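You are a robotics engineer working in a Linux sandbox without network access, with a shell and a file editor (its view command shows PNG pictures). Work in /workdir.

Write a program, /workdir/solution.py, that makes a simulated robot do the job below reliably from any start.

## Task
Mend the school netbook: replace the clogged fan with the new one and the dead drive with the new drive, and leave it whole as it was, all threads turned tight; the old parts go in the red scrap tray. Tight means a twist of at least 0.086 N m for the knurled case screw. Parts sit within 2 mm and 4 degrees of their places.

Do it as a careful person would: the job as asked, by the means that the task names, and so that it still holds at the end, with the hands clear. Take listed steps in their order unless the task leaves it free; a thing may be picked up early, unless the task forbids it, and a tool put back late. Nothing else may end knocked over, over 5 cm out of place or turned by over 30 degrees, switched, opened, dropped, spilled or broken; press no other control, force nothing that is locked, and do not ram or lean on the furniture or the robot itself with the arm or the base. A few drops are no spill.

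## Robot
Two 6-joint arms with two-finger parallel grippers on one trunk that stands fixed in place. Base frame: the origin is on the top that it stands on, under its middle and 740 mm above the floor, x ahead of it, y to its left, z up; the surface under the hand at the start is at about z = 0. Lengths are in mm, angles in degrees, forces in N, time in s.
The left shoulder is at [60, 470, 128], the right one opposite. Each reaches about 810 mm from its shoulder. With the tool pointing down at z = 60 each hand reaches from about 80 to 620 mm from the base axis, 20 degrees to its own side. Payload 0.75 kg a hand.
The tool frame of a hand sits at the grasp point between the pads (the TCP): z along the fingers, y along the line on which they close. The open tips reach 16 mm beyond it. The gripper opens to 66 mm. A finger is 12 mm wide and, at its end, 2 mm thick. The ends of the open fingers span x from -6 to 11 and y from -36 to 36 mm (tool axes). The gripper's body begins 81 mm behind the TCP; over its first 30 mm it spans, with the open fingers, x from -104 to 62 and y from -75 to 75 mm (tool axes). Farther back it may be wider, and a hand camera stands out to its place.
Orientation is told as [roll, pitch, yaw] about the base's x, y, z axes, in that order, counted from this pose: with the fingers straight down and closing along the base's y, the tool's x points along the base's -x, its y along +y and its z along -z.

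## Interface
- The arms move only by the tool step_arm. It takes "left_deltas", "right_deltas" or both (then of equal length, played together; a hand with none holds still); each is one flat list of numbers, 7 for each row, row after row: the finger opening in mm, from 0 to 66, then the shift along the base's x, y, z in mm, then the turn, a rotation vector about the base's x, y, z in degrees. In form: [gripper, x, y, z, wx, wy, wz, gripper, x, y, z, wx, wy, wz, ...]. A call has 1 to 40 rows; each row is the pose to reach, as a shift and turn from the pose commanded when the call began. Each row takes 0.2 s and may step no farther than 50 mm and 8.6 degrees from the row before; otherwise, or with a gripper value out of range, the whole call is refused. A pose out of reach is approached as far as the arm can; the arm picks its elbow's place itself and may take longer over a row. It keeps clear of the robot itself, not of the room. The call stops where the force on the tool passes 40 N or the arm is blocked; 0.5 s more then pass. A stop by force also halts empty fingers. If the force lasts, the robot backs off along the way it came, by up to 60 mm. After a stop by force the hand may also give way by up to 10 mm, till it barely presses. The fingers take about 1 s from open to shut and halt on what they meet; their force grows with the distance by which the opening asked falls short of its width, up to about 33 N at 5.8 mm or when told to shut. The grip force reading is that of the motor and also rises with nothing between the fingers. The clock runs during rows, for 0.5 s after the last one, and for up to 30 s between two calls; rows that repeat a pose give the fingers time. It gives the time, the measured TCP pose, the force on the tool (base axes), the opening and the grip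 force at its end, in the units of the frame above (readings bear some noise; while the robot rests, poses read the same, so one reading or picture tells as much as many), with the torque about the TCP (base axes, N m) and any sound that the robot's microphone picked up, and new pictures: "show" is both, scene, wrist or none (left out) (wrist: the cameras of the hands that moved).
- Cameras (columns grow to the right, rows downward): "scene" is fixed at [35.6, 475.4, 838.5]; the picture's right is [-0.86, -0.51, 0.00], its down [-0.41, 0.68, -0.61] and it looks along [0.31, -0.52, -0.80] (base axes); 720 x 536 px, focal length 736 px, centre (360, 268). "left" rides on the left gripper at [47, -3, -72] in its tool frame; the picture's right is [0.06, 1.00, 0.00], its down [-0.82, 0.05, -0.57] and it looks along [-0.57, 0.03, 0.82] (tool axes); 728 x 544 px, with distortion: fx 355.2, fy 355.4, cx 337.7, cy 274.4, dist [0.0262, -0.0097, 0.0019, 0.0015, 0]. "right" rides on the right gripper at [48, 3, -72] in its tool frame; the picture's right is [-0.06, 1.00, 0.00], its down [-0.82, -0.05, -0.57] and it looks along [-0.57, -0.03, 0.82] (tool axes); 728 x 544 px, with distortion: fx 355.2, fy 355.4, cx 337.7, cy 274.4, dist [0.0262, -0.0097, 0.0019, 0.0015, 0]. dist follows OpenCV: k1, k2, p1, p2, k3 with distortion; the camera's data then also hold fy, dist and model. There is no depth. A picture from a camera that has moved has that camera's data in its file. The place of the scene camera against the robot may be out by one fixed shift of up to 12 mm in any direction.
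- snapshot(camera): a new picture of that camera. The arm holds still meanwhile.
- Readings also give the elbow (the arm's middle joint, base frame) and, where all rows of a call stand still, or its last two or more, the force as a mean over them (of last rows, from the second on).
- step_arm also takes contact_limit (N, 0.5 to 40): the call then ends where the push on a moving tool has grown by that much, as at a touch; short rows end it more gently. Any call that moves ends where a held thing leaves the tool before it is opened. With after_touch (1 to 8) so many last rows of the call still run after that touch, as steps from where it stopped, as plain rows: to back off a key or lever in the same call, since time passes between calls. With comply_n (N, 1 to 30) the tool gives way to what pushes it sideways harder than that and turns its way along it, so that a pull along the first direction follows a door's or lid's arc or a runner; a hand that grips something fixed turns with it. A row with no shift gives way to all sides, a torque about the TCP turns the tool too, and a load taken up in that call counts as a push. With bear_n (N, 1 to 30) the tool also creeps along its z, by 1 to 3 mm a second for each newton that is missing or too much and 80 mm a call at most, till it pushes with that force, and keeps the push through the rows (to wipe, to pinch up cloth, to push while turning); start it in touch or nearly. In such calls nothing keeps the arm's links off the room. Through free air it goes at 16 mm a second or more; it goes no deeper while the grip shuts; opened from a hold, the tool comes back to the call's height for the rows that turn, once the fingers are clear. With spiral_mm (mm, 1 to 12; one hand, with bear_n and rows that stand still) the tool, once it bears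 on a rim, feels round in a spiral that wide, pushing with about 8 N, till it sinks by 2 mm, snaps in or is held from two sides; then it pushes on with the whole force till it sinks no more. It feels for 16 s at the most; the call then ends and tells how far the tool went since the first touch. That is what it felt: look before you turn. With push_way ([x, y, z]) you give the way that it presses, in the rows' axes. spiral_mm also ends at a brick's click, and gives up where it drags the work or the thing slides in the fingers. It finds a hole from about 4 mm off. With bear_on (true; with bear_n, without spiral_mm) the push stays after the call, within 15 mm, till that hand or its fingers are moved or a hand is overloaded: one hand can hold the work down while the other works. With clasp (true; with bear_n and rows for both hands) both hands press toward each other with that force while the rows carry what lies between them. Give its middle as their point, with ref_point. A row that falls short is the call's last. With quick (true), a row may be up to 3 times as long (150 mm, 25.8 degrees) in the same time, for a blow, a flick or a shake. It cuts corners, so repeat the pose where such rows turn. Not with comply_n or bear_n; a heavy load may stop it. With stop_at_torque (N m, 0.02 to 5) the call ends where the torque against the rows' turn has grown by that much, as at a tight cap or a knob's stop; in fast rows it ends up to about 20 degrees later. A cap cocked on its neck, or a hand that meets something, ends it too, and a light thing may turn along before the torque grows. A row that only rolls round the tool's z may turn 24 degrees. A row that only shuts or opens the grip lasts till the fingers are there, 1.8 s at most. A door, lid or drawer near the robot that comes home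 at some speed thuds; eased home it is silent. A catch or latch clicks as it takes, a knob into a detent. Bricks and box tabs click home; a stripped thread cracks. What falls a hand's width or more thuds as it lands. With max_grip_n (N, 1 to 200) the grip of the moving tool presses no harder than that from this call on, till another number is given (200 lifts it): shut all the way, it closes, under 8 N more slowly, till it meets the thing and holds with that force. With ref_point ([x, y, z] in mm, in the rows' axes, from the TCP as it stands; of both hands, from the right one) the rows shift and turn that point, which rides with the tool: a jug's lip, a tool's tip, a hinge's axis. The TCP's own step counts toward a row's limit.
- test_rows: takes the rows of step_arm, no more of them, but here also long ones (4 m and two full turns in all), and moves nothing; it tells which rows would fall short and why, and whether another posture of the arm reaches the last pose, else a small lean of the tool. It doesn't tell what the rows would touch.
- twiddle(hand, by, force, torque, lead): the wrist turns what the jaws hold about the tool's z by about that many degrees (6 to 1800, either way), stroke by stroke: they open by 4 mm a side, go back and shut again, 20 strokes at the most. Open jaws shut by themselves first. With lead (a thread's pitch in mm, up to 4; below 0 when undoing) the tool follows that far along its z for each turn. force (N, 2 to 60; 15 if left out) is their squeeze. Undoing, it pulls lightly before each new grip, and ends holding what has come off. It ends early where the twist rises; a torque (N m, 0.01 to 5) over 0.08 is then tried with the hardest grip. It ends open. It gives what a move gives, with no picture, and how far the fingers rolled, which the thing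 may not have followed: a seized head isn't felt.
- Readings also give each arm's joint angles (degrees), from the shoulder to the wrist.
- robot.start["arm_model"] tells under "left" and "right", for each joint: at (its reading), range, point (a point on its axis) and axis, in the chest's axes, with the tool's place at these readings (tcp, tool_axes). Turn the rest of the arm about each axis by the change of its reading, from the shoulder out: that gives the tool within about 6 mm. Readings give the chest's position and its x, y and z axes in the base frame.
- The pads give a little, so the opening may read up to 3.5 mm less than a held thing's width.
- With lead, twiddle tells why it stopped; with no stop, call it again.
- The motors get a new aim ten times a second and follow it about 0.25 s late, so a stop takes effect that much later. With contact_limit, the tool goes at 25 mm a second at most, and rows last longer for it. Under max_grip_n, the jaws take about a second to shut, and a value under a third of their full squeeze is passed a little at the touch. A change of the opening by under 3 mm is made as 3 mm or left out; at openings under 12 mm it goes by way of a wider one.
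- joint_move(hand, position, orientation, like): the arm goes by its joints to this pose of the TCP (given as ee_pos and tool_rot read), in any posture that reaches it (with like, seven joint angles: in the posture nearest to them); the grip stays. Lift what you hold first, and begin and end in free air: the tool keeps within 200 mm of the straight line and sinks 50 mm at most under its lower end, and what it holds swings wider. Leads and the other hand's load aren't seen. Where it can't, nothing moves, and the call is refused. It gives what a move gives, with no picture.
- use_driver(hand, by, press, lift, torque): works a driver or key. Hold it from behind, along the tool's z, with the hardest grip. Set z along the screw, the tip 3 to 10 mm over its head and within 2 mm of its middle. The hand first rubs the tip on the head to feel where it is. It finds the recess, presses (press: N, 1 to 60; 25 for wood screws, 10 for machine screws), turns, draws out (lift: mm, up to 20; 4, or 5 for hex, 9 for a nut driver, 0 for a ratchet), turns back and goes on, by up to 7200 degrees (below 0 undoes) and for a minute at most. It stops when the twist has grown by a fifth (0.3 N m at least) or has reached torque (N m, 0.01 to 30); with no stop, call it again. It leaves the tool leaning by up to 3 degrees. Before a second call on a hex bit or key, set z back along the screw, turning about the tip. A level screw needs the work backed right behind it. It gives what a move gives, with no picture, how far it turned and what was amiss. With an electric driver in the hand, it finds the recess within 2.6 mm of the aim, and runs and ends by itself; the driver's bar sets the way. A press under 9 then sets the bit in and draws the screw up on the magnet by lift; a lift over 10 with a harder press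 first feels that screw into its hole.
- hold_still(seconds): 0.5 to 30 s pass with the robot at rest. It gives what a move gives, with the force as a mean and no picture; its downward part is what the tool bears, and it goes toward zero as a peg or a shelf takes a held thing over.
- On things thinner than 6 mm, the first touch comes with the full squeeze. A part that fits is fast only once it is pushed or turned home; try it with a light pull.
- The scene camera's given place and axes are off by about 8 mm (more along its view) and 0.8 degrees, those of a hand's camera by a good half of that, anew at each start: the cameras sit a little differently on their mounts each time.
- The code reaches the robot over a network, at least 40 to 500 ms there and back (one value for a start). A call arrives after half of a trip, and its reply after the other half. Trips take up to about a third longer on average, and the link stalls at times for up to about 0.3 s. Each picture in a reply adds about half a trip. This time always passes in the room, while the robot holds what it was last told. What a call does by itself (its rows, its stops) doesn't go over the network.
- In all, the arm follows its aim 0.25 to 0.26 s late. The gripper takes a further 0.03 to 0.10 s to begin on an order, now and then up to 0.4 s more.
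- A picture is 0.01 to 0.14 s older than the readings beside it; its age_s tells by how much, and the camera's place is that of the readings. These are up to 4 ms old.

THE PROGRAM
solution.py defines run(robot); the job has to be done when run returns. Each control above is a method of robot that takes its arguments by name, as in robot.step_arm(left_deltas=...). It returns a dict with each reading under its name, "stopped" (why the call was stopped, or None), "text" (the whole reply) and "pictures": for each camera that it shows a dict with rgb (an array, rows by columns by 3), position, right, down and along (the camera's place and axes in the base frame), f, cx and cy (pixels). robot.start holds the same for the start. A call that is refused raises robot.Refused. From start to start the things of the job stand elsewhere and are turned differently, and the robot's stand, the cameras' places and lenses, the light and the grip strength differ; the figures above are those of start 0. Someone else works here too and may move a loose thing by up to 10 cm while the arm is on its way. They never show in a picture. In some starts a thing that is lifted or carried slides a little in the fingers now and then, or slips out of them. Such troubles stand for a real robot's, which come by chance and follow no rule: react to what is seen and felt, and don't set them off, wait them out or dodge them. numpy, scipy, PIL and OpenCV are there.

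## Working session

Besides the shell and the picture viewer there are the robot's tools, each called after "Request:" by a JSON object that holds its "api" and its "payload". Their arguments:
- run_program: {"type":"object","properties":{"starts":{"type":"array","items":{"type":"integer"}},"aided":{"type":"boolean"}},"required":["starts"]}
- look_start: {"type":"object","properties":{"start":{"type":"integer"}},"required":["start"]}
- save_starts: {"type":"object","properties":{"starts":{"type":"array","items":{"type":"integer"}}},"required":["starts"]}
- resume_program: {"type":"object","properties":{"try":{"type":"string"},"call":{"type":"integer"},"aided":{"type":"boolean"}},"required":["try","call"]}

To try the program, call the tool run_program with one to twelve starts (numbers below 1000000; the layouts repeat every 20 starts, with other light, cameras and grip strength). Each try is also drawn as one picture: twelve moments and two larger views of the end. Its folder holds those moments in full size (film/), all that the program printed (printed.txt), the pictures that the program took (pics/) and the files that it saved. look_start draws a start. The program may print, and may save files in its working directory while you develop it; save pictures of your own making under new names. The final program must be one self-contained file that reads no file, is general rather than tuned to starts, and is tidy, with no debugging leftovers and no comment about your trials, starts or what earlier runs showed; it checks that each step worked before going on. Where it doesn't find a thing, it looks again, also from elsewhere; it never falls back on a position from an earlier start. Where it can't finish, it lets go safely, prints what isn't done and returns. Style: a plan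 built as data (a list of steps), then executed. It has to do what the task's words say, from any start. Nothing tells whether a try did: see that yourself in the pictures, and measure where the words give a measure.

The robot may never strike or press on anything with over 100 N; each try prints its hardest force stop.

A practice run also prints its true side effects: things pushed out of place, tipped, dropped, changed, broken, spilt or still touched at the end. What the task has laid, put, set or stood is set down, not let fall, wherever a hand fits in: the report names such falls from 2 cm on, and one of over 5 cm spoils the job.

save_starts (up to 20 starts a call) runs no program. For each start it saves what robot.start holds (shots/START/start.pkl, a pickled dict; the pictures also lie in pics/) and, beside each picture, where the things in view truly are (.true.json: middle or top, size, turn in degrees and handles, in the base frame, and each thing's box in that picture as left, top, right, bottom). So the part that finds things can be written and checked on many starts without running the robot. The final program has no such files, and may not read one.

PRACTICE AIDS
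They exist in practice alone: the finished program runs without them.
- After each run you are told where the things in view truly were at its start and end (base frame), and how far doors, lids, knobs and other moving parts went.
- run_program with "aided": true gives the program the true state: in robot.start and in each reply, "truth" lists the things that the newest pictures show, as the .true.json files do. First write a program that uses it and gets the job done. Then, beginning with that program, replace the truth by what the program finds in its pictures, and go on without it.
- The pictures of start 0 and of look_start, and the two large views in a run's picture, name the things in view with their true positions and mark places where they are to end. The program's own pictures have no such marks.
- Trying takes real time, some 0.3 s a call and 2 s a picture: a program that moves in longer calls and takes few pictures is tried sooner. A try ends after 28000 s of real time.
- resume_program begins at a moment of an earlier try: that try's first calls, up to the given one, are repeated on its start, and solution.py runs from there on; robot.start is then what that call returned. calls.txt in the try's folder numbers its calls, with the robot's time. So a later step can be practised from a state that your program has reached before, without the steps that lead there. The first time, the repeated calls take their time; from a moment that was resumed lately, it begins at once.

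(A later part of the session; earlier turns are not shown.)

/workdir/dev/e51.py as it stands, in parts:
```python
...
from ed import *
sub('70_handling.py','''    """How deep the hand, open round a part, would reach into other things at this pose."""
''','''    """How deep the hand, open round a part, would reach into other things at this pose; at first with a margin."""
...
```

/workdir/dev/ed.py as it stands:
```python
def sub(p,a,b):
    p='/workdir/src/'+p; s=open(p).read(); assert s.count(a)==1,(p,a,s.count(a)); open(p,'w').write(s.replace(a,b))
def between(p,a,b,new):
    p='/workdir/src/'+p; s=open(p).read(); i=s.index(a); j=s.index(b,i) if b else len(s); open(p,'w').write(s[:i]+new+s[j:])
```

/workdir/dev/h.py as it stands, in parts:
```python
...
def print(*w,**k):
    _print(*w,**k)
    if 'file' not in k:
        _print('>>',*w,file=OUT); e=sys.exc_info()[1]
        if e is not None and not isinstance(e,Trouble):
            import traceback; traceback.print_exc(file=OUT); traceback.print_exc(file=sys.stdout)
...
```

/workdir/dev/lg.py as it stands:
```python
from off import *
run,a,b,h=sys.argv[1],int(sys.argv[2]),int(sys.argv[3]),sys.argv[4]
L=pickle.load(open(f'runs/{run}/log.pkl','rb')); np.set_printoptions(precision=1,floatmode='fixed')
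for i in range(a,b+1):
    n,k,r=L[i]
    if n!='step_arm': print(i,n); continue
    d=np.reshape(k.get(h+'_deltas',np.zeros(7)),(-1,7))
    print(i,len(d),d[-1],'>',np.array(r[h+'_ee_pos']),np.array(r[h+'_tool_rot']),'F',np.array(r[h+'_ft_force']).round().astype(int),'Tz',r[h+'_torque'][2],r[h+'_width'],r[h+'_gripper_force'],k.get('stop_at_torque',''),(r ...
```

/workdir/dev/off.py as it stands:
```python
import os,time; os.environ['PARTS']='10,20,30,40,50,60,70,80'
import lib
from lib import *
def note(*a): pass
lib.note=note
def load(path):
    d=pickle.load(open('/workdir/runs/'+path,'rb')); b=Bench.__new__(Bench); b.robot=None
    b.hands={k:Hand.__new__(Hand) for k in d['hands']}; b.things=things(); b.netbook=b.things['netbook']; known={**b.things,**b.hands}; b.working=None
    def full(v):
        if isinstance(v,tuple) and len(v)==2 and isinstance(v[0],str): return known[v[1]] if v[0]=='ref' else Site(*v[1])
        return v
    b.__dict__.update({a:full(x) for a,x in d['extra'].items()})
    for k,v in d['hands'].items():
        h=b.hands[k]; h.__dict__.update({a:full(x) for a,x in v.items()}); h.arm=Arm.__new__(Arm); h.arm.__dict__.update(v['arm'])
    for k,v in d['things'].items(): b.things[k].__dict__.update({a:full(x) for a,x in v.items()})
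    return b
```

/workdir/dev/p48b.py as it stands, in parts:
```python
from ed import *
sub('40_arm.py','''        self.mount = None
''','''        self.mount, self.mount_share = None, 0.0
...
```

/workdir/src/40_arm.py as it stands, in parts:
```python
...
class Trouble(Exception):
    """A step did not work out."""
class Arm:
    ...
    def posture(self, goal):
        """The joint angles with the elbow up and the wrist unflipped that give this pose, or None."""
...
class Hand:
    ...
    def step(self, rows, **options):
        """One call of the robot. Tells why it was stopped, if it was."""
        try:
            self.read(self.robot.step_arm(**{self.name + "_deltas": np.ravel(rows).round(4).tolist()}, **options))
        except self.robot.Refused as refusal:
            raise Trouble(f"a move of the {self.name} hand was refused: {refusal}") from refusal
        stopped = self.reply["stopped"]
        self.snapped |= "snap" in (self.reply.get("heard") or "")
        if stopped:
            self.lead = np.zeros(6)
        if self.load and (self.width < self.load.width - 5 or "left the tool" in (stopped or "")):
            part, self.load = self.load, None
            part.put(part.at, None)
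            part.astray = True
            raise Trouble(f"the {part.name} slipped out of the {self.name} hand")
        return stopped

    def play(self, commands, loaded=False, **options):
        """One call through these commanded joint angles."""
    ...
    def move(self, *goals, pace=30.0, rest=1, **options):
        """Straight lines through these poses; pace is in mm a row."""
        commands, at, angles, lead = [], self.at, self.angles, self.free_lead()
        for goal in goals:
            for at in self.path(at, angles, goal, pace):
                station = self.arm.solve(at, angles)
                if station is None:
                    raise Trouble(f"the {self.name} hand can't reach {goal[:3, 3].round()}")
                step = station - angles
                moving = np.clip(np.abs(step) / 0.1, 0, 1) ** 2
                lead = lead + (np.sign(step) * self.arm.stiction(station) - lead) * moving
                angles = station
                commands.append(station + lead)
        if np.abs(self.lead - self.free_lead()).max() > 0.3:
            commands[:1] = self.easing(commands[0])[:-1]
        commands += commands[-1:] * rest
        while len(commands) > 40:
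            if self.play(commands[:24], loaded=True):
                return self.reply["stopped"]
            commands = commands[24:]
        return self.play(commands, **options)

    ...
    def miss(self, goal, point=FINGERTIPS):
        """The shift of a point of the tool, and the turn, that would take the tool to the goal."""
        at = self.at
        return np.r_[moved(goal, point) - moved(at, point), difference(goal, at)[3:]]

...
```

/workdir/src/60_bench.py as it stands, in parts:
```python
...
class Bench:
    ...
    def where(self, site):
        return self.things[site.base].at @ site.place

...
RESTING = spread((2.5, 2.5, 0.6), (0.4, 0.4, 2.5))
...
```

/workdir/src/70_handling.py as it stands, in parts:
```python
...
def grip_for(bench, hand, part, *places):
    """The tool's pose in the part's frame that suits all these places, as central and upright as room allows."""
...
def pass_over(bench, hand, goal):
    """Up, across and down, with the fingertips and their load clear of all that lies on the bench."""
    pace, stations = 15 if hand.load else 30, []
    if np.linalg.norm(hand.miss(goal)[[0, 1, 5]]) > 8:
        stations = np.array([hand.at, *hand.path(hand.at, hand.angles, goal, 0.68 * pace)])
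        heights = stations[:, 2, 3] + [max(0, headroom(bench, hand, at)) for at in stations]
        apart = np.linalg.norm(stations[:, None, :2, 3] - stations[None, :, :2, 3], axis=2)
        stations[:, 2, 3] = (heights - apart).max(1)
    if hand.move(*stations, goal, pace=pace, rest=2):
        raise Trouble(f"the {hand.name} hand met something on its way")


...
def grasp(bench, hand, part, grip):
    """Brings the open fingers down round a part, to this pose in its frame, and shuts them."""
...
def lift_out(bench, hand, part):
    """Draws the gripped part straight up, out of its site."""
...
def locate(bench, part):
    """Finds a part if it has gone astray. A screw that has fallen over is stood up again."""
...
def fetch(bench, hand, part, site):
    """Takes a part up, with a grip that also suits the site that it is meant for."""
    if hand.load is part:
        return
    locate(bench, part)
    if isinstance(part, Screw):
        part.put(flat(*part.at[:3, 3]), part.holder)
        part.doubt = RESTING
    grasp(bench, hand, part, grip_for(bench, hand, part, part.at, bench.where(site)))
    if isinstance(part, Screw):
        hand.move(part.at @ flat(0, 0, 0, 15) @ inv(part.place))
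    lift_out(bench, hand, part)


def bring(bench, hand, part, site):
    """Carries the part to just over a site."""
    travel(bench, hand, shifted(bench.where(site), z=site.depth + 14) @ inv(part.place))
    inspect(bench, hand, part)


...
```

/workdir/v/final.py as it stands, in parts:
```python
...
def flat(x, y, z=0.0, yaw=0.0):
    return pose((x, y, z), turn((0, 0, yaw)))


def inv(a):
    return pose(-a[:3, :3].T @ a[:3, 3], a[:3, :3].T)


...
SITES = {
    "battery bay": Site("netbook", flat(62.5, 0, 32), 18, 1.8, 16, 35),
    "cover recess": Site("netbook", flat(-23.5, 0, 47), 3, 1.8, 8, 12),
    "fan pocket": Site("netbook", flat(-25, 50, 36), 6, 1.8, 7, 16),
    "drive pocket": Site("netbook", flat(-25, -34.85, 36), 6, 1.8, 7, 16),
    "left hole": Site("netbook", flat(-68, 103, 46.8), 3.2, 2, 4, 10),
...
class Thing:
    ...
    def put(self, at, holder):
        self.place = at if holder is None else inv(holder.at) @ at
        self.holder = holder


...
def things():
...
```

```bash
cd /workdir; grep -H "BLOCKED" runs/053_*/notes.txt | cut -c1-200; grep -H " fix " runs/053_*/notes.txt | awk '{ if ($(NF-1) < 0.9) print }' | cut -c1-120 | head -20; cat dev/t20.py; python3 dev/t20.py 053
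```

```text
runs/053_start108/notes.txt:[532] fix L30.0 0.55 12
runs/053_start210/notes.txt:[363] fix L30.0 0.42 185
runs/053_start70/notes.txt:[370] fix L48.8 0.53 23
runs/053_start73/notes.txt:[381] fix L48.8 0.47 21
runs/053_start74/notes.txt:[377] fix L49.0 0.55 23
from off import *
import glob
for run in sorted(glob.glob(f'runs/{sys.argv[1]}_start*')):
    L=pickle.load(open(run+'/log.pkl','rb')); out={'left':[],'right':[]}; last=None
    for i,(n,k,r) in enumerate(L):
        if n=='step_arm':
            h='left' if 'left_deltas' in k else 'right'; d=np.reshape(k[h+'_deltas'],(-1,7)); by=np.linalg.norm(d[:,4:],axis=1).max(); p=r[h+'_ee_pos'][:2]
            if 'stop_at_torque' in k or (d[0,0]==0 and d[-1,0]>0):
              def yaw(r): 
                T=[t for t in r.get('truth',[]) if 'screw' in t['name'] and np.hypot(*(np.array(t['centre'][:2])-p))<40]; return T[0]['yaw'] if T else np.nan
              if by<100 or r['stopped']:
                st=r['stopped'] or ''; row=st.split('row ')[1].split()[0] if 'row ' in st else '-'
                out[h].append(f"{by:.0f}:r{row} T{r[h+'_torque'][2]:.2f} y{yaw(r):.0f}" + (f">{yaw(L[i+1][2]):.0f}" if yaw(L[i+1][2])!=yaw(r) else ''))
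        if 'left_ee_pos' in r: last=r
    for h in out:
        if out[h]: print(run[9:],h[0],' | '.join(out[h]))
start108 l 160:r11 T-0.24 y53>54 | 30:r4 T-0.22 y40 | 26:r- T-0.09 y38
start108 r 160:r16 T-0.24 y-8 | 30:r4 T-0.29 y-18 | 26:r- T-0.06 y-24
start163 l 160:r12 T-0.29 y34 | 30:r4 T-0.21 y36 | 26:r- T-0.11 y29
start163 r 160:r11 T-0.24 y48 | 30:r4 T-0.38 y43 | 26:r- T-0.09 y40
start200 l 160:r12 T-0.29 y46 | 30:r4 T-0.20 y41 | 26:r- T-0.09 y39
start200 r 160:r13 T-0.21 y36 | 30:r4 T-0.15 y36 | 26:r- T-0.06 y35
start210 l 160:r11 T-0.23 y45 | 30:r4 T-0.34 y36 | 26:r- T-0.09 y33
start210 r 160:r11 T-0.30 y100 | 30:r4 T-0.33 y94>95 | 26:r- T-0.18 y92
start396 l 160:r10 T-0.27 y-67 | 30:r4 T-0.19 y-83 | 26:r- T-0.12 y-84
start396 r 160:r12 T-0.16 y39>40 | 30:r4 T-0.20 y33 | 26:r- T-0.12 y27
start70 l 160:r10 T-0.22 y51 | 30:r4 T-0.24 y37>38 | 26:r- T-0.09 y37
start70 r 160:r12 T-0.34 y33 | 30:r4 T-0.17 y31 | 26:r- T-0.13 y29
start71 l 160:r13 T-0.27 y57 | 30:r- T-0.14 y48 | 30:r4 T-0.24 y46 | 26:r- T-0.11 y45
start71 r 160:r11 T-0.25 y42 | 30:r4 T-0.22 y33 | 26:r- T-0.15 y32
start72 l 160:r12 T-0.24 y32 | 30:r- T-0.09 y25 | 30:r4 T-0.20 y18 | 26:r- T-0.06 y16
start72 r 160:r10 T-0.18 y57 | 30:r4 T-0.26 y38>39 | 26:r- T-0.08 y37
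start73 l 160:r12 T-0.22 y39 | 30:r4 T-0.24 y30 | 26:r- T-0.05 y27
start73 r 160:r11 T-0.31 y68 | 30:r5 T-0.28 y56 | 26:r- T-0.11 y50
start74 l 160:r12 T-0.20 y35 | 30:r4 T-0.22 y28 | 26:r- T-0.05 y27
start74 r 160:r12 T-0.24 y65 | 30:r4 T-0.18 y64>65 | 26:r- T-0.14 y63
start75 l 160:r11 T-0.20 y25 | 30:r4 T-0.26 y19 | 26:r- T-0.17 y18
start75 r 160:r12 T-0.22 y35 | 30:r4 T-0.24 y34 | 26:r- T-0.06 y27
start76 l 160:r14 T-0.37 y55 | 30:r4 T-0.29 y50 | 26:r- T-0.11 y49
start76 r 160:r10 T-0.20 y75 | 30:r4 T-0.25 y64 | 26:r- T-0.05 y61
```

```bash
cd /workdir && for s in 210 71; do echo "#### $s"; sed -n '/stand the right screw in a holder call/,/lay the cover aside call/p' runs/053_start$s/notes.txt | cut -c1-190; done
```

```text
#### 210
== 5 stand the right screw in a holder call 274 t=394.5
[274] grip L30.5 right screw [ -68.1 -102.0   46.8    0.0    0.0    0.0] T[-68,-102,56]y141t0 (90, 27, (0, 0, 0)) 2.6
[288] gripped L16.2 right screw [ -67.9 -102.0   46.7    0.0   -0.3   -0.4] T[-68,-102,56]y140t0 [ 0.3 -0.6  0.9 -0.4  0.3  0.3] [ 0.2 -0.9  1.1 -0.4  0.3  0.4]
     drag 3.7/-1 1.9/1 0.3/3
[292] lifted L16.1 right screw [ -67.9 -102.4   55.5   -0.6   -0.1   13.8] T[-68,-102,65]y154t1 [ 0.4 -0.0  0.3  0.2  0.3 -0.1]
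[293] in hand L16.1 right screw [ -67.8 -102.4   53.6    0.5   -0.0   13.8] T[-68,-102,65]y154t1 19 24 24 25 [-0.1 -0.1 -1.9  1.0 -0.0 -0.0]
[295] in hand L16.1 right screw [ -67.6 -102.5   54.3    0.5   -0.0   13.8] T[-68,-102,65]y154t1 24 24 24 25 [-0.0 -0.0 -0.0  0.0 -0.0  0.0]
     drag -6.2/-4 -4.4/-3 -4.6/2 -4.3/5
[303] down L16.2 right screw [-90.1 188.4  17.6  -0.4  -0.0  -0.3] T[-90,185,31]y131t31 [ 0.2  1.7 -2.8  0.4  0.0  0.3]
>> stand the right screw in a holder: the right screw doesn't go down
[306] in hand L16.2 right screw [-89.2 190.2  35.8   0.6  -0.3  -0.3] T[-89,186,51]y131t31 16 21 21 25 [ 0.0  0.4 -1.8  1.0  0.0 -0.0]
     drag -10.8/0 -7.6/-1 -4.6/-2 -2.7/-1 -2.3/3 -2.1/6
[315] down L16.2 right screw [-89.2 188.7  15.4  -0.3  -0.0  -0.1] T[-89,185,30]y131t32 [-0.7  1.4 -0.6  0.3  0.0  0.1]
>> stand the right screw in a holder: the right screw isn't seen at its site
[322] found L65.9 right screw [-84.5 175.6  20.9  91.8  16.3  15.5] T[-81,166,21]y110t90
[324]   sighted L65.9 right screw [-84.4 175.8  21.5  93.4  16.2  15.0] T[-81,166,21]y110t90
[326]   sighted L65.9 right screw [-84.4 176.0  21.4  92.1  15.7  14.9] T[-81,166,21]y110t90
[326] turn over L65.9 right screw [-84.4 176.0  21.4  92.1  15.7  14.9] T[-81,166,21]y110t90 90 [  0.0  12.7  16.5  69.3  69.3 -69.3] [-80.0 302.0  20.8   0.0 127.3 127.3]
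[337] gripped L16.2 right screw [-84.3 175.9  21.3  89.2  15.6  16.0] T[-81,166,21]y110t90 [ 0.3 -0.2  0.4  0.1  0.2  0.1] [-0.2  1.0  0.7  0.1 -0.2 -0.3]
[339] in hand L16.2 right screw [-85.8 177.6  32.9  89.6  15.8  15.8] T[-82,168,33]y110t90 20 20 20 21 [ 0.0 -0.2 -0.3  0.1 -0.0  0.0]
[341] in hand L16.2 right screw [-80.9 300.2  33.7   0.0 126.7 127.8] T[-81,312,31]y270t90 10 16 16 20 [-0.0 -0.3 -0.9 -0.5  0.0 -0.0]
     drag -3.9/1 -3.7/7
[344] down L16.2 right screw [-81.1 302.4  23.0   0.1 127.0 127.4] T[-81,314,21]y270t91 [ 1.1 -0.4 -2.2 -0.2  0.0  0.1]
[350] found L65.9 right screw [-81.3 303.4  21.7   0.7 131.0 122.9] T[-81,313,21]y270t90
[352]   sighted L65.9 right screw [-81.4 303.3  21.8   1.1 130.6 122.8] T[-81,313,21]y270t90
[354]   sighted L65.9 right screw [ -81.0  303.5   20.8    0.7 -129.3 -124.5] T[-81,313,21]y270t90
[354] turn over L65.9 right screw [ -81.0  303.5   20.8    0.7 -129.3 -124.5] T[-81,313,21]y270t90 90 [  0.0  12.5  17.2  93.5 -93.5  49.7] [-90.8 190.1  17.2  17.3  17.3  88.8]
[363] fix L30.0 0.42 185
[368] gripped L16.2 right screw [ -81.6  304.3   21.5   -0.9 -127.0 -127.5] T[-82,314,21]y270t90 [ 0.4  0.2 -0.3  0.2 -0.3  0.2] [-0.7 -0.0 -0.3 -0.1  0.1 -0.5]
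[370] in hand L16.2 right screw [-79.7 304.0  34.5   0.4 127.0 127.0] T[-80,313,34]y270t90 19 18 19 27 [ 0.0 -0.2 -0.1  0.0  0.0  0.0]
[372] in hand L16.2 right screw [-91.9 190.2  38.0  19.6  20.1  88.8] T[-88,190,46]y194t23 16 25 25 26 [-0.1  0.5  0.5  3.0 -0.0 -0.0]
     drag -6.3/-3 -3.9/-2 -2.8/-0 -2.8/3 -2.7/8
[379] down L16.2 right screw [-90.5 189.3  18.3  16.9  17.0  88.7] T[-87,190,26]y193t19 [-0.4  0.8 -1.1  0.1  0.4  0.2]
[385] found L65.9 right screw [-90.5 190.2  15.6  -0.8  -0.9  -0.0] T[-91,191,24]y193t0
[387]   sighted L65.9 right screw [-91.1 190.5  15.9   0.2   0.9   0.0] T[-91,191,24]y193t0
[389]   sighted L65.9 right screw [-90.6 190.4  14.9   0.0   0.3  -0.0] T[-91,191,24]y193t0
[389] grip L65.9 right screw [-90.6 190.4  14.9   0.0   0.0   0.0] T[-91,191,24]y193t0 (90, 0, (0, 0, 0)) 0.1
[401] gripped L16.2 right screw [-90.0 190.3  15.0  -0.0  -0.4  -0.4] T[-90,191,24]y193t0 [-0.4  0.0  0.7  0.1  0.2  0.2] [-0.5  0.7  0.7  0.3  0.4  0.3]
     drag 8.4/2 5.4/2 3.0/3 0.2/3
[406] lifted L16.2 right screw [-90.7 190.0  25.2  -0.0   0.1  14.5] T[-91,191,34]y208t0 [ 0.3  0.4  0.2  0.1 -0.1 -0.0]
[407] in hand L16.2 right screw [-90.6 190.3  25.2  -0.0   0.0  14.5] T[-91,191,34]y208t0 26 26 26 26 [-0.0 -0.2 -0.0 -0.0 -0.0  0.0]
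[409] in hand L16.2 right screw [-90.2 189.0  35.3   0.2   0.1   0.1] T[-90,189,44]y194t0 25 25 25 26 [-0.0 -0.0  0.0  0.0 -0.0  0.0]
     drag -9.3/-1 -6.8/-1 -3.8/-1 -2.0/0 -2.0/3 -2.0/6
[427] down L16.2 right screw [-90.3 189.8  15.3   0.0   0.2   0.1] T[-90,191,24]y194t0 [ 0.4  0.3 -0.5 -0.0 -0.2 -0.1]
[431] let go L30.2 right screw [-90.4 190.7  14.9  -0.2  -0.2   0.0] T[-91,191,24]y194t0 [-0.5  0.6  0.1 -0.2 -0.2  0.0]
== 6 lay the cover aside call 431 t=619.9
#### 71
== 5 stand the right screw in a holder call 276 t=391.9
[276] grip L30.6 right screw [ -68.2 -102.0   46.8    0.0    0.0    0.0] T[-69,-102,56]y141t0 (90, 24, (0, 0, 0)) 2.3
[294] gripped L16.1 right screw [ -67.9 -102.4   46.7   -0.1    0.0    0.3] T[-68,-102,56]y141t0 [ 0.3  0.1  0.4  0.1 -0.3 -0.0] [-0.3 -0.1  4.4  0.2 -0.1 -0.2]
     drag 3.2/1 -2.5/-1
[297] lifted L16.1 right screw [ -67.6 -102.8   61.2   -0.6    0.4   13.9] T[-68,-103,70]y155t1 [ 0.0  0.6 -2.5  0.4  0.1  0.0]
[298] in hand L16.1 right screw [ -67.5 -103.1   61.0   -0.7    0.4   13.9] T[-68,-103,71]y155t1 23 23 23 23 [-0.1 -0.4 -0.1 -0.0 -0.0 -0.0]
[300] in hand L16.1 right screw [-89.3 188.2  40.3  -0.6  -0.1  -0.3] T[-89,188,50]y140t1 23 23 23 23 [-0.0 -0.0 -0.0  0.0 -0.0  0.0]
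     drag -7.6/-0 -5.4/1 -3.1/3 -3.0/9
[306] down L16.5 right screw [-90.3 191.4  16.3   0.1   0.2  -0.4] T[-90,191,26]y140t0 [ 0.4 -1.3 -1.5 -0.1 -0.2  0.4]
>> stand the right screw in a holder: the right screw doesn't go down
[309] in hand L16.3 right screw [-89.6 191.7  36.4   0.1  -0.1  -0.4] T[-90,191,46]y139t1 23 23 23 23 [-0.0 -0.0 -0.0  0.0 -0.0 -0.0]
     drag -8.7/-2 -5.8/-3 -5.4/0 -3.9/3 -3.8/8
[327] down L16.3 right screw [-90.1 189.8  17.1  -0.5   0.2  -0.3] T[-90,189,27]y139t1 [ 0.2  0.3 -2.3  0.5 -0.2  0.3]
>> stand the right screw in a holder: the right screw doesn't go down
[330] in hand L16.3 right screw [ -68.3 -102.3   61.1   -0.2    0.3    0.1] T[-69,-102,71]y139t1 23 23 23 23 [ 0.0  0.0 -0.0 -0.0 -0.0  0.0]
     drag -0.9/-10 -1.0/-12 -0.9/-7 -0.9/-5 -0.9/-4 -0.9/-4 -0.8/-2 -0.8/-2 -0.8/-3 -0.8/-2 -0.8/-0 -0.9/1 -0.9/1 -0.9/3 -0.8/4
[358] down L16.3 right screw [ -68.1 -101.9   46.1   -0.5   -0.2   -0.1] T[-69,-103,56]y134t0 [-0.2 -0.1  0.7  0.5  0.2  0.1]
[362] let go L30.1 right screw [ -68.5 -101.9   46.5    0.0   -0.1   -0.2] T[-69,-102,56]y134t0 [ 0.2  0.1 -0.3  0.0 -0.1 -0.0]
[362] grip L30.1 right screw [ -68.5 -101.9   46.5    0.0    0.0    0.0] T[-69,-102,56]y134t0 (90, 24, (0, 0, 0)) 2.3
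[374] gripped L16.3 right screw [ -67.7 -101.9   46.5   -0.0   -0.5   -0.1] T[-68,-102,56]y134t0 [-0.0  0.1  0.3  0.1  0.2 -0.0] [-0.8 -0.0  0.3  0.1  0.4  0.1]
     drag 6.5/4 1.7/5 -2.6/3
[378] lifted L16.3 right screw [ -68.2 -101.4   58.2   -0.4    0.1   13.7] T[-69,-101,68]y148t1 [-0.4 -0.5 -2.6 -0.1 -0.1 -0.3]
[379] in hand L16.3 right screw [ -68.2 -101.6   58.0   -0.4    0.0   13.7] T[-69,-101,68]y148t1 23 23 23 24 [-0.0 -0.1 -0.1 -0.0 -0.0 -0.0]
[381] in hand L16.3 right screw [-90.4 191.6  34.8   0.0   0.1   0.1] T[-91,191,45]y134t1 23 23 23 24 [-0.0 -0.0 -0.0  0.0 -0.0 -0.0]
     drag -7.9/-2 -5.1/-1 -2.8/-2 -0.9/-2 -0.9/-1 -0.9/2 -0.8/3 -0.7/5
[402] down L16.3 right screw [-89.7 189.2  14.0  -0.4   0.0  -0.5] T[-90,189,24]y134t0 [-0.2  0.9  0.8  0.4 -0.0  0.5]
[406] let go L30.1 right screw [-89.7 189.5  14.6  -0.1  -0.1   0.0] T[-90,189,24]y134t0 [ 0.2 -0.6 -0.2 -0.1 -0.1  0.0]
== 6 lay the cover aside call 406 t=540.0
```

```bash
cd /workdir && python3 dev/lg.py 053_start210 291 299 left | cut -c1-220; python3 - <<'E'
import pickle,numpy as np
np.set_printoptions(precision=1,suppress=True,linewidth=200)
L=pickle.load(open('/workdir/runs/053_start210/log.pkl','rb'))
n,k,r=L[294]; print(np.reshape(k['left_deltas'],(-1,7))); print(r['text'][:900]); print(r['t'],L[293][2].get('t'),L[292][2]['t'])
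E
```

```text
291 2 [0.0 0.0 0.7 3.0 0.0 0.1 0.0] > [ 273.7 -135.9   71.9] [ -2.0  25.5 104.4] F [ 0 -4 -5] Tz 0.05 16.1 33.1  
292 2 [0.0 0.1 0.3 1.9 0.0 0.1 0.0] > [ 273.7 -135.5   73.5] [ -2.0  25.5 104.4] F [ 0 -3 -5] Tz 0.07 16.1 33.0  
293 snapshot
294 33 [  0.0 -21.9 297.3 -42.6   2.3   1.5 -16.2] > [ 273.9 -135.6   74.2] [ -2.0  25.5 104.4] F [ 1 -3 -4] Tz 0.06 16.1 33.1  
295 snapshot
296 24 [  0.0  -9.5 119.4 -20.6   0.9   0.6  -6.9] > [266.0 -18.5  69.0] [-1.2 25.6 98.2] F [  3 -12  -2] Tz 0.03 16.1 32.6  
297 36 [  0.0 -13.8 174.9 -26.1   0.8   1.3  -9.2] > [252.1 155.2  52.1] [ 0.5 26.0 89.6] F [ 5 -7 -3] Tz 0.1 16.2 33.3  
298 2 [  0.0  -1.1   3.6 -11.6   1.4   0.5  -0.3] > [251.2 158.5  45.8] [ 0.5 25.2 89.4] F [ 0 -2  4] Tz -0.04 16.2 32.9  
299 2 [ 0.0  0.1 -1.3 -0.8 -0.1  0.1  0.0] > [251.1 158.5  43.6] [ 0.7 25.0 89.6] F [-2  1  4] Tz -0.06 16.2 32.5  
[[  0.    1.5   0.5   9.9  -0.3  -0.4   0.5]
 [  0.    0.3  13.3   2.6   0.6  -0.3  -0.7]
 [  0.   -0.6  23.4   1.7   0.7  -0.3  -1.3]
 [  0.   -1.4  33.5   0.9   0.8  -0.2  -1.9]
 [  0.   -2.2  43.7   0.    0.9  -0.2  -2.5]
 [  0.   -2.9  53.8  -0.8   1.   -0.1  -3.1]
 [  0.   -3.7  64.   -1.6   1.   -0.1  -3.6]
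 [  0.   -4.5  74.1  -2.4   1.1  -0.   -4.2]
 [  0.   -5.3  84.3  -3.2   1.2   0.   -4.8]
 [  0.   -6.   94.4  -4.    1.3   0.   -5.3]
 [  0.   -6.8 104.6  -4.8   1.4   0.1  -5.9]
 [  0.   -7.5 114.8  -5.5   1.4   0.1  -6.4]
 [  0.   -8.3 124.9  -6.2   1.5   0.2  -7. ]
 [  0.   -9.  135.1  -6.9   1.6   0.2  -7.5]
 [  0.   -9.8 145.2  -7.6   1.6   0.3  -8. ]
 [  0.  -10.5 155.4  -8.3   1.7   0.4  -8.6]
 [  0.  -11.3 165.6  -9.    1.7   0.4  -9.1]
 [  0.  -12.  175.8  -9.6   1.8   0.5  -9.6]
 [  0.  -12.7 185.9 -10.3   1.9   0.5 -10.2]
 [  0.  -13.5 196.1 -10.9   1.9   0.6 -10.7]
 [  0.  -14.2 206.3 -11.5   2.    0.6 -11.2]
 [  0.  -14.9 216.5 -12.1   2.    0.7 -11.7]
 [  0.  -15.6 226.6 -12.7   2.1   0.7 -12.2]
 [  0.  -16.4 236.8 -13.2   2.1   0.8 -12.8]
 [  0.  -17.1 246.9 -17.4   2.2   0.9 -13.3]
 [  0.  -18.1 256.8 -26.4   2.2   1.  -13.9]
 [  0.  -19.  266.6 -36.9   2.1   1.1 -14.5]
 [  0.  -19.8 276.7 -40.4   2.1   1.2 -15.1]
 [  0.  -21.1 287.2 -41.6   2.3   1.4 -15.7]
 [  0.  -21.9 297.3 -42.6   2.3   1.5 -16.2]
 [  0.  -21.9 297.3 -42.6   2.3   1.5 -16.2]
 [  0.  -21.9 297.3 -42.6   2.3   1.5 -16.2]
 [  0.  -21.9 297.3 -42.6   2.3   1.5 -16.2]]
t: 418.2
left_ee_pos: [273.9, -135.6, 74.2]
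left_tool_rot: [-2.0, 25.5, 104.4]
left_ft_force: [0.7, -3.0, -4.5]
left_torque: [-0.1, -0.09, 0.06]
left_width: 16.1
left_gripper_force: 33.1
left_joint angles: [70.5, 46.4, 0.0, 50.8, 0.2, 57.1, 175.2]
left_elbow: [146.0, 227.1, 292.0]
left hand out of reach, approached as far as the arm can: row 1 (row 1: joint 6 at its end (1 is at the shoulder); short by 11.0 mm and 1.0 degrees)
right_ee_pos: [304.8, -334.7, 169.0]
right_tool_rot: [-0.1, 1.0, 3.2]
right_ft_force: [0.2, 0.1, -0.2]
right_torque: [-0.02, 0.02, 0.0]
right_width: 30.2
right_gripper_force: 0.0
right_joint angles: [28.7, -13.1, 0.0, 115.6, 0.3, 78.4, 25.4]
right_elbow: [51.0, -475.1, 434.1]
left joints allow a turn about the tool's z of: [350.0, 0.0]
chest position: [-0.2, 0.0, 128.0]
chest axes: [[1.0, 0.0, 0.0], [0.0, 1.0, 0.0], [0.0, 0.0, 1.0]]
418.2 None 417.1
```

```bash
cd /workdir && cat > dev/t54.py <<'E'
import pickle,glob,sys,re,numpy as np
for run in sorted(sum((glob.glob(f'/workdir/runs/{r}_start*') for r in sys.argv[1:]),[])):
    try: L=pickle.load(open(run+'/log.pkl','rb'))
    except Exception: continue
    mx={h:[r[h+'_joint angles'][6] for n,k,r in L if h+'_joint angles' in r] for h in('left','right')}
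    out=[]
    for i,(n,k,r) in enumerate(L):
        for l in r.get('text','').split('\n'):
            if 'out of reach' in l or 'short by' in l: out.append((i,len(k.get('left_deltas',k.get('right_deltas',[])))//7,l[:5],l.split(': ',1)[1][:110], r['stopped']))
    print(run.split('/')[-1],{h:(min(v),max(v)) for h,v in mx.items()},len(out))
    for o in out[:4]: print('    ',o)
print([k for k in L[5][2]])
E
python3 dev/t54.py 042 053 045
```

```text
042_start51 {'left': (-160.8, 175.1), 'right': (-160.6, 160.7)} 0
042_start52 {'left': (-161.2, 175.4), 'right': (-161.3, 160.6)} 0
042_start53 {'left': (-161.3, 175.3), 'right': (-161.3, 161.2)} 0
042_start54 {'left': (-160.9, 175.1), 'right': (-160.9, 161.6)} 0
042_start55 {'left': (-161.3, 173.7), 'right': (-160.8, 160.6)} 0
042_start56 {'left': (-160.8, 173.7), 'right': (-160.6, 160.6)} 0
042_start57 {'left': (-160.7, 175.2), 'right': (-160.6, 161.0)} 0
042_start58 {'left': (-160.9, 173.2), 'right': (-160.8, 164.5)} 0
042_start59 {'left': (-160.8, 175.3), 'right': (-161.2, 161.0)} 0
042_start60 {'left': (-160.9, 172.8), 'right': (-160.9, 160.8)} 0
042_start61 {'left': (-161.7, 173.6), 'right': (-160.8, 160.7)} 0
042_start62 {'left': (-161.3, 174.9), 'right': (-161.2, 161.0)} 0
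045_start64 {'left': (-144.7, 172.6), 'right': (-129.2, 161.1)} 0
045_start67 {'left': (-121.4, 174.9), 'right': (-128.8, 161.1)} 0
045_start69 {'left': (-0.8, 172.6), 'right': (-129.3, 161.4)} 0
045_start81 {'left': (-120.8, 173.6), 'right': (-129.5, 160.7)} 0
053_start108 {'left': (-161.1, 173.6), 'right': (-161.1, 161.0)} 0
053_start163 {'left': (-161.3, 175.1), 'right': (-160.4, 160.8)} 0
053_start200 {'left': (-161.1, 172.5), 'right': (-160.9, 160.6)} 0
053_start210 {'left': (-161.4, 175.3), 'right': (-160.5, 160.8)} 1
     (294, 33, 'left ', 'row 1 (row 1: joint 6 at its end (1 is at the shoulder); short by 11.0 mm and 1.0 degrees)', None)
053_start396 {'left': (-161.0, 173.4), 'right': (-160.6, 161.0)} 0
053_start70 {'left': (-161.1, 175.2), 'right': (-160.5, 161.0)} 0
053_start71 {'left': (-161.2, 175.3), 'right': (-160.8, 161.0)} 0
053_start72 {'left': (-161.0, 175.1), 'right': (-160.8, 165.8)} 0
053_start73 {'left': (-161.1, 175.1), 'right': (-160.6, 161.5)} 0
053_start74 {'left': (-161.0, 175.3), 'right': (-160.5, 161.0)} 0
053_start75 {'left': (-161.1, 174.4), 'right': (-160.8, 160.6)} 0
053_start76 {'left': (-161.1, 173.5), 'right': (-160.5, 160.9)} 0
['stopped', 'text', 'taken', 'truth']
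```

```bash
cd /workdir && sed -n '/undo the right screw call/,/undo the left screw call/p' runs/053_start74/notes.txt | tail -6 | cut -c1-190;  sed -n '/stand the right screw in a holder call/,/lay the cover aside call/p' runs/053_start74/notes.txt | cut -c1-220; sed -n '/put the cover on call/,/start the right screw call/p' runs/053_start71/notes.txt | cut -c1-200; python3 - <<'E'
import pickle
print(pickle.load(open('/workdir/shots/200/start.pkl','rb'))['arm_model']['left']['range'])
E
```

```text
     drag
[135] on screw R30.5 right screw [ -68.2 -102.1   46.5   -0.0    0.0   -0.3] T[-69,-102,56]y216t0 [ 1.2  1.4  3.9  0.2  0.5 -0.6]
[137] loose R16.4 right screw [ -68.2 -102.1   46.8   -0.0    0.0   -0.3] T[-68,-102,56]y143t1 [-0.3  0.3  0.1  0.2  0.2 -0.6]
     drag
[141] rise R30.4 right screw [ -68.0 -102.2   46.8   -0.0    0.0    0.0] T[-69,-102,56]y143t0 5.1
== 3 undo the left screw call 141 t=203.2
== 5 stand the right screw in a holder call 265 t=383.0
[265] grip L30.5 right screw [ -67.7 -102.2   46.8   -0.0    0.0    0.0] T[-68,-102,56]y143t0 (90, 24, (0, 0, 0)) 2.3
[279] gripped L16.3 right screw [ -67.7 -102.1   46.7    0.0   -0.3    0.0] T[-68,-102,57]y143t0 [-0.1 -0.0 -0.6 -0.5  0.2 -0.2] [-0.3  0.7 -3.3 -0.3  0.3 -0.1]
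     drag 3.7/6 3.2/13
[282] lifted L16.3 right screw [ -67.5 -101.5   52.4   -0.2   -0.2   13.0] T[-68,-101,63]y156t0 [-0.1 -0.5  3.2  0.2  0.1 -0.2]
     drag 0.9/-7
[287] let go L30.2 right screw [ -68.2 -102.3   46.7    0.0   -0.0   -0.1] T[-68,-102,56]y156t0 [ 0.1 -0.2 -0.1  0.0 -0.0  0.0]
>> stand the right screw in a holder: the right screw doesn't come out
[287] grip L30.2 right screw [ -68.2 -102.3   46.7    0.0    0.0   -0.0] T[-68,-102,56]y156t0 (90, 24, (0, 0, 0)) 2.3
[301] gripped L16.4 right screw [ -68.2 -102.4   46.5    0.0    0.1    0.3] T[-68,-102,56]y157t0 [ 0.6  0.2  0.1  0.1 -0.1 -0.3] [ 0.1  0.3 -0.1  0.2 -0.1 -0.3]
     drag 6.1/7 3.8/11 -2.3/7
[305] lifted L16.4 right screw [ -68.4 -103.7   62.3   -0.5    0.2   13.1] T[-69,-104,72]y169t1 [-0.0  0.6 -2.3  0.5 -0.2 -0.1]
[306] in hand L16.4 right screw [ -68.5 -103.9   62.2   -0.5    0.2   13.1] T[-69,-104,72]y169t1 23 22 23 24 [-0.0 -0.1 -0.1 -0.0 -0.0 -0.0]
[308] in hand L16.3 right screw [-87.9 189.3  36.0  -0.3   0.2  -0.1] T[-88,189,46]y162t0 22 24 22 24 [-0.0 -0.0  0.0  0.0 -0.0  0.0]
     drag -7.1/-3 -3.8/-3 -1.4/-2 -0.8/-1 -0.7/-0 -0.7/2 -0.7/3 -0.7/4
[318] down L16.3 right screw [-89.9 189.4  14.0  -0.2  -0.1  -0.7] T[-90,189,24]y161t0 [-0.0  0.7  0.8  0.2  0.1  0.7]
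[322] let go L30.2 right screw [-89.9 189.4  14.9   0.2   0.0   0.0] T[-90,189,24]y161t0 [ 0.0 -0.7  0.1  0.2  0.0  0.0]
== 6 lay the cover aside call 322 t=450.3
== 11 put the cover on call 576 t=766.8
[576] grip R61.8 cover [ -69.6 -265.4   11.5    0.1   -0.1   -0.3] T[-70,-265,19]y0t0 (90, 0, (0, 0, 0)) 0.1
[590] gripped R15.2 cover [ -70.4 -265.0   11.6    0.0    0.6   -0.6] T[-71,-265,19]y0t0 [ 0.2 -0.6  0.6 -0.3 -0.4 -0.0] [ 1.0 -0.6  0.5 -0.4 -0.6  0.2]
     drag 6.8/2 4.4/4 1.5/5 -0.9/3
[594] lifted R15.2 cover [ -69.5 -264.7   21.5    0.0    0.5   -0.6] T[-70,-264,29]y0t0 [-0.9 -0.3 -0.9  0.0  0.1  0.0]
[595] in hand R15.2 cover [ -69.5 -264.5   21.7    0.1    0.5   -0.6] T[-70,-264,29]y0t0 92 93 92 100 [-0.1  0.2  0.3  0.1 -0.1 -0.0]
[597] in hand R15.2 cover [-25.3  -0.3  60.9  -0.3   0.4  -0.5] T[-25,0,69]y0t0 96 96 96 100 [-0.0 -0.0  0.0  0.0 -0.0 -0.0]
     drag -3.8/-2 -3.7/-1 -2.5/-1 -2.5/1 -2.4/3 -2.3/7 -2.3/10
[614] down R15.2 cover [-24.6   1.3  47.8   0.2   0.2  -0.1] T[-25,1,56]y0t1 [ 0.8 -1.0 -0.8 -0.2 -0.2 -0.1]
[618] let go R36.1 cover [-26.0   0.7  48.7   0.7   0.1  -0.0] T[-26,1,56]y0t1 [-2.2  0.4  1.7  0.7  0.1  0.2]
>> put the cover on: the cover doesn't lie as it should
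[623] found R66.0 cover [-25.8   0.7  51.5   1.8  -0.6   0.2] T[-26,1,56]y0t1
[627]   sighted R66.0 cover [-26.7   0.6  49.7  -0.9   1.3  -0.4] T[-26,1,56]y0t1
[629]   sighted R66.0 cover [-27.5  -2.1  58.3  -2.4  -2.3  -1.1] T[-26,1,56]y0t1
[629] grip R66.0 cover [-27.5  -2.1  58.3  -2.4  -2.3  -1.1] T[-26,1,56]y0t1 (90, 0, (0, 0, 0)) 0.1
[649] gripped R15.2 cover [-25.4   1.3  50.5  -1.5  -0.5  -0.2] T[-26,1,56]y0t1 [-0.1 -0.3  0.9  0.3  0.3 -0.1] [-0.7  0.1  1.2  0.3  0.5 -0.1]
     drag 1.5/-5 1.2/-6 -0.0/-7
[652] lifted R15.2 cover [-24.6   1.9  59.5  -1.4  -0.7   0.1] T[-25,2,65]y0t1 [-0.8 -0.6 -0.0 -0.1  0.2 -0.3]
[653] in hand R15.2 cover [-24.7   1.9  58.6   0.9  -0.5   0.1] T[-25,2,65]y0t1 76 92 92 99 [ 0.0 -0.0 -0.8  2.3  0.2 -0.0]
[655] in hand R15.2 cover [-22.9   0.2  65.9   0.1  -0.0  -0.2] T[-23,0,72]y0t2 91 92 91 99 [ 0.0  0.0 -0.0  0.0  0.0  0.0]
     drag -4.6/-0 -3.1/2 -2.6/5 -2.6/7 -2.6/10
[667] down R15.2 cover [-23.2   1.1  48.1   0.4   0.1  -0.2] T[-23,1,54]y0t0 [-0.4 -0.8 -1.1 -0.4 -0.1 -0.1]
[671] let go R36.1 cover [-23.6   0.4  46.6  -0.2  -0.0  -0.3] T[-23,1,54]y0t0 [-0.1  0.1 -0.4 -0.2 -0.0  0.0]
== 12 start the right screw call 671 t=910.7
[[-175.0, 175.0], [-104.0, 70.0], [0.0, 0.0], [2.0, 178.0], [-175.0, 175.0], [-105.0, 126.0], [-175.0, 175.0]]
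```

```bash
cd /workdir && cat > dev/p54.py <<'E'
from ed import *
sub('40_arm.py','''"""One call of the robot. Tells why it was stopped, if it was."""''','''"""One call of the robot. Tells why it was stopped or cut short, if it was."""''')
sub('40_arm.py','''        stopped = self.reply["stopped"]
        self.snapped''','''        stopped = self.reply["stopped"] or ("out of reach" if "out of reach" in self.reply["text"] else None)
        self.snapped''')
sub('40_arm.py','''            if self.play(commands[:24], loaded=True):
                return self.reply["stopped"]
''','''            stopped = self.play(commands[:24], loaded=True)
            if stopped:
                return stopped
''')
sub('70_handling.py','''    if hand.move(*stations, goal, pace=pace, rest=2):
        raise Trouble(f"the {hand.name} hand met something on its way")''','''    if hand.move(*stations, goal, pace=pace, rest=2) or np.linalg.norm(hand.miss(goal)[:3]) > 25:
        raise Trouble(f"the {hand.name} hand doesn't get all the way")''')
between('70_handling.py','''    """Takes a part up, with a grip''','''def bring(''','''    """Takes a part up, with a grip that also suits its next site. A screw is twisted so that its thread can't catch."""
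    if hand.load is part:
        return
    locate(bench, part)
    twisted = []
    if isinstance(part, Screw):
        part.put(flat(*part.at[:3, 3], -10), part.holder)
        part.doubt, twisted = RESTING, [part.at @ flat(0, 0, 0, 15)]
    grasp(bench, hand, part, grip_for(bench, hand, part, part.at, bench.where(site), *twisted))
    if twisted:
        hand.move(part.at @ flat(0, 0, 0, 15) @ inv(part.place))
    lift_out(bench, hand, part)


''')
E
cd dev && python3 p54.py; cd ..; cat > dev/t55.py <<'E'
from off import *
for run in sorted(glob.glob('runs/053_*'))+sorted(glob.glob('runs/042_*')):
    b=load(run[5:]+'/cp/5.pkl'); h=b.hands['left']; s=b.things['right screw']; out=[]
    lib.note=lambda tag,*a: out.append(a[2][:2])
    for yaw,tw in((0,()),(-10,(15,)),(-12,(15,))):
        at=flat(*s.at[:3,3],yaw); s.doubt=RESTING
        try:
            g=grip_for(b,h,s,at,b.where(SITES['near holder']),*[at@flat(0,0,0,t) for t in tw])
            out.append(h.arm.posture(at@flat(0,0,0,15)@g)[[3,5]].round())
        except Trouble as e: out.append('X')
    print(run[9:],*out)
E
python3 dev/t55.py
```

```text
start108 (90, 15) [  6. 174.] (90, 15) [  8. 162.] (90, 15) [  9. 160.]
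start163 (90, 24) [  3. 176.] (90, 27) [ 10. 161.] (90, 27) [ 11. 159.]
start200 (90, 12) [  6. 173.] (90, 15) [ 10. 161.] (90, 15) [ 10. 158.]
start210 (90, 27) [ -0. 177.] (90, 30) [  8. 161.] (90, 30) [  9. 158.]
start396 (90, 27) [  2. 173.] (90, 27) [  8. 159.] (90, 30) [ 11. 155.]
start70 (90, 27) [ -0. 177.] (90, 30) [  8. 161.] (90, 30) [  9. 158.]
start71 (90, 24) [  4. 177.] (90, 27) [ 11. 162.] (90, 27) [ 12. 160.]
start72 (90, 27) [  1. 175.] (90, 27) [  7. 161.] (90, 30) [ 10. 157.]
start73 (90, 24) [  1. 178.] (90, 27) [  8. 163.] (90, 27) [  9. 161.]
start74 (90, 24) [  0. 178.] (90, 27) [  7. 163.] (90, 27) [  8. 161.]
start75 (90, 24) [  3. 174.] (90, 27) [ 10. 159.] (90, 27) [ 11. 157.]
start76 (90, 27) [  2. 173.] (90, 27) [  8. 160.] (90, 30) [ 11. 155.]
start51 (90, 24) [  5. 177.] (90, 27) [ 11. 162.] (90, 27) [ 12. 160.]
start52 (90, 27) [  1. 175.] (90, 27) [  7. 161.] (90, 30) [ 10. 156.]
start53 (90, 24) [  1. 178.] (90, 27) [  7. 163.] (90, 27) [  9. 161.]
start54 (90, 24) [  0. 178.] (90, 27) [  7. 163.] (90, 27) [  8. 161.]
start55 (90, 24) [  3. 174.] (90, 27) [ 10. 159.] (90, 27) [ 11. 157.]
start56 (90, 27) [  2. 173.] (90, 27) [  8. 159.] (90, 30) [ 11. 155.]
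start57 (90, 27) [  1. 179.] (90, 30) [  9. 163.] (90, 30) [ 11. 161.]
start58 (90, 27) [  2. 173.] (90, 27) [  8. 159.] (90, 30) [ 12. 154.]
start59 (90, 24) [  3. 179.] (90, 27) [ 10. 164.] (90, 27) [ 11. 161.]
start60 (90, 12) [  6. 173.] (90, 15) [ 10. 160.] (90, 15) [ 10. 158.]
start61 (90, 12) [  1. 174.] (90, 12) [  4. 163.] (90, 12) [  4. 161.]
start62 (90, 24) [  3. 175.] (90, 27) [ 10. 161.] (90, 27) [ 11. 158.]
```

```bash
cd /workdir && cat > dev/p54b.py <<'E'
from ed import *
between('70_handling.py','''    twisted = []
''','''def bring(''','''    twist, places = flat(0, 0, 0, 12), [bench.where(site)]
    if isinstance(part, Screw):
        part.put(flat(*part.at[:3, 3], -7), part.holder)
        part.doubt = RESTING
        places.append(part.at @ twist)
    grasp(bench, hand, part, grip_for(bench, hand, part, part.at, *places))
    if isinstance(part, Screw):
        hand.move(part.at @ twist @ inv(part.place))
    lift_out(bench, hand, part)


''')
E
cd dev && python3 p54b.py; cd ..; sed -i 's/((0,()),(-10,(15,)),(-12,(15,)))/((-7,(12,)),)/; s/at@flat(0,0,0,15)@g/at@flat(0,0,0,12)@g/' dev/t55.py; python3 dev/t55.py | tr '\n' ';'; python3 dev/fin.py v/final.py
```

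```text
start108 (90, 15) [  8. 162.];start163 (90, 27) [ 10. 161.];start200 (90, 15) [ 10. 161.];start210 (90, 27) [  6. 163.];start396 (90, 27) [  8. 159.];start70 (90, 27) [  6. 163.];start71 (90, 24) [ 10. 164.];start72 (90, 27) [  7. 161.];start73 (90, 27) [  8. 163.];start74 (90, 27) [  7. 163.];start75 (90, 27) [ 10. 159.];start76 (90, 27) [  8. 160.];start51 (90, 24) [ 10. 164.];start52 (90, 27) [  7. 161.];start53 (90, 27) [  7. 163.];start54 (90, 27) [  7. 163.];start55 (90, 27) [ 10. 159.];start56 (90, 27) [  8. 159.];start57 (90, 27) [  7. 165.];start58 (90, 27) [  8. 159.];start59 (90, 24) [  8. 165.];start60 (90, 15) [ 10. 160.];start61 (90, 12) [  4. 163.];start62 (90, 24) [  9. 162.];1940 lines; long: []
unused top: []
unused methods: []
unused attrs: ['__doc__']
unused in seen_from ['eye']
unused in matches ['view']
```

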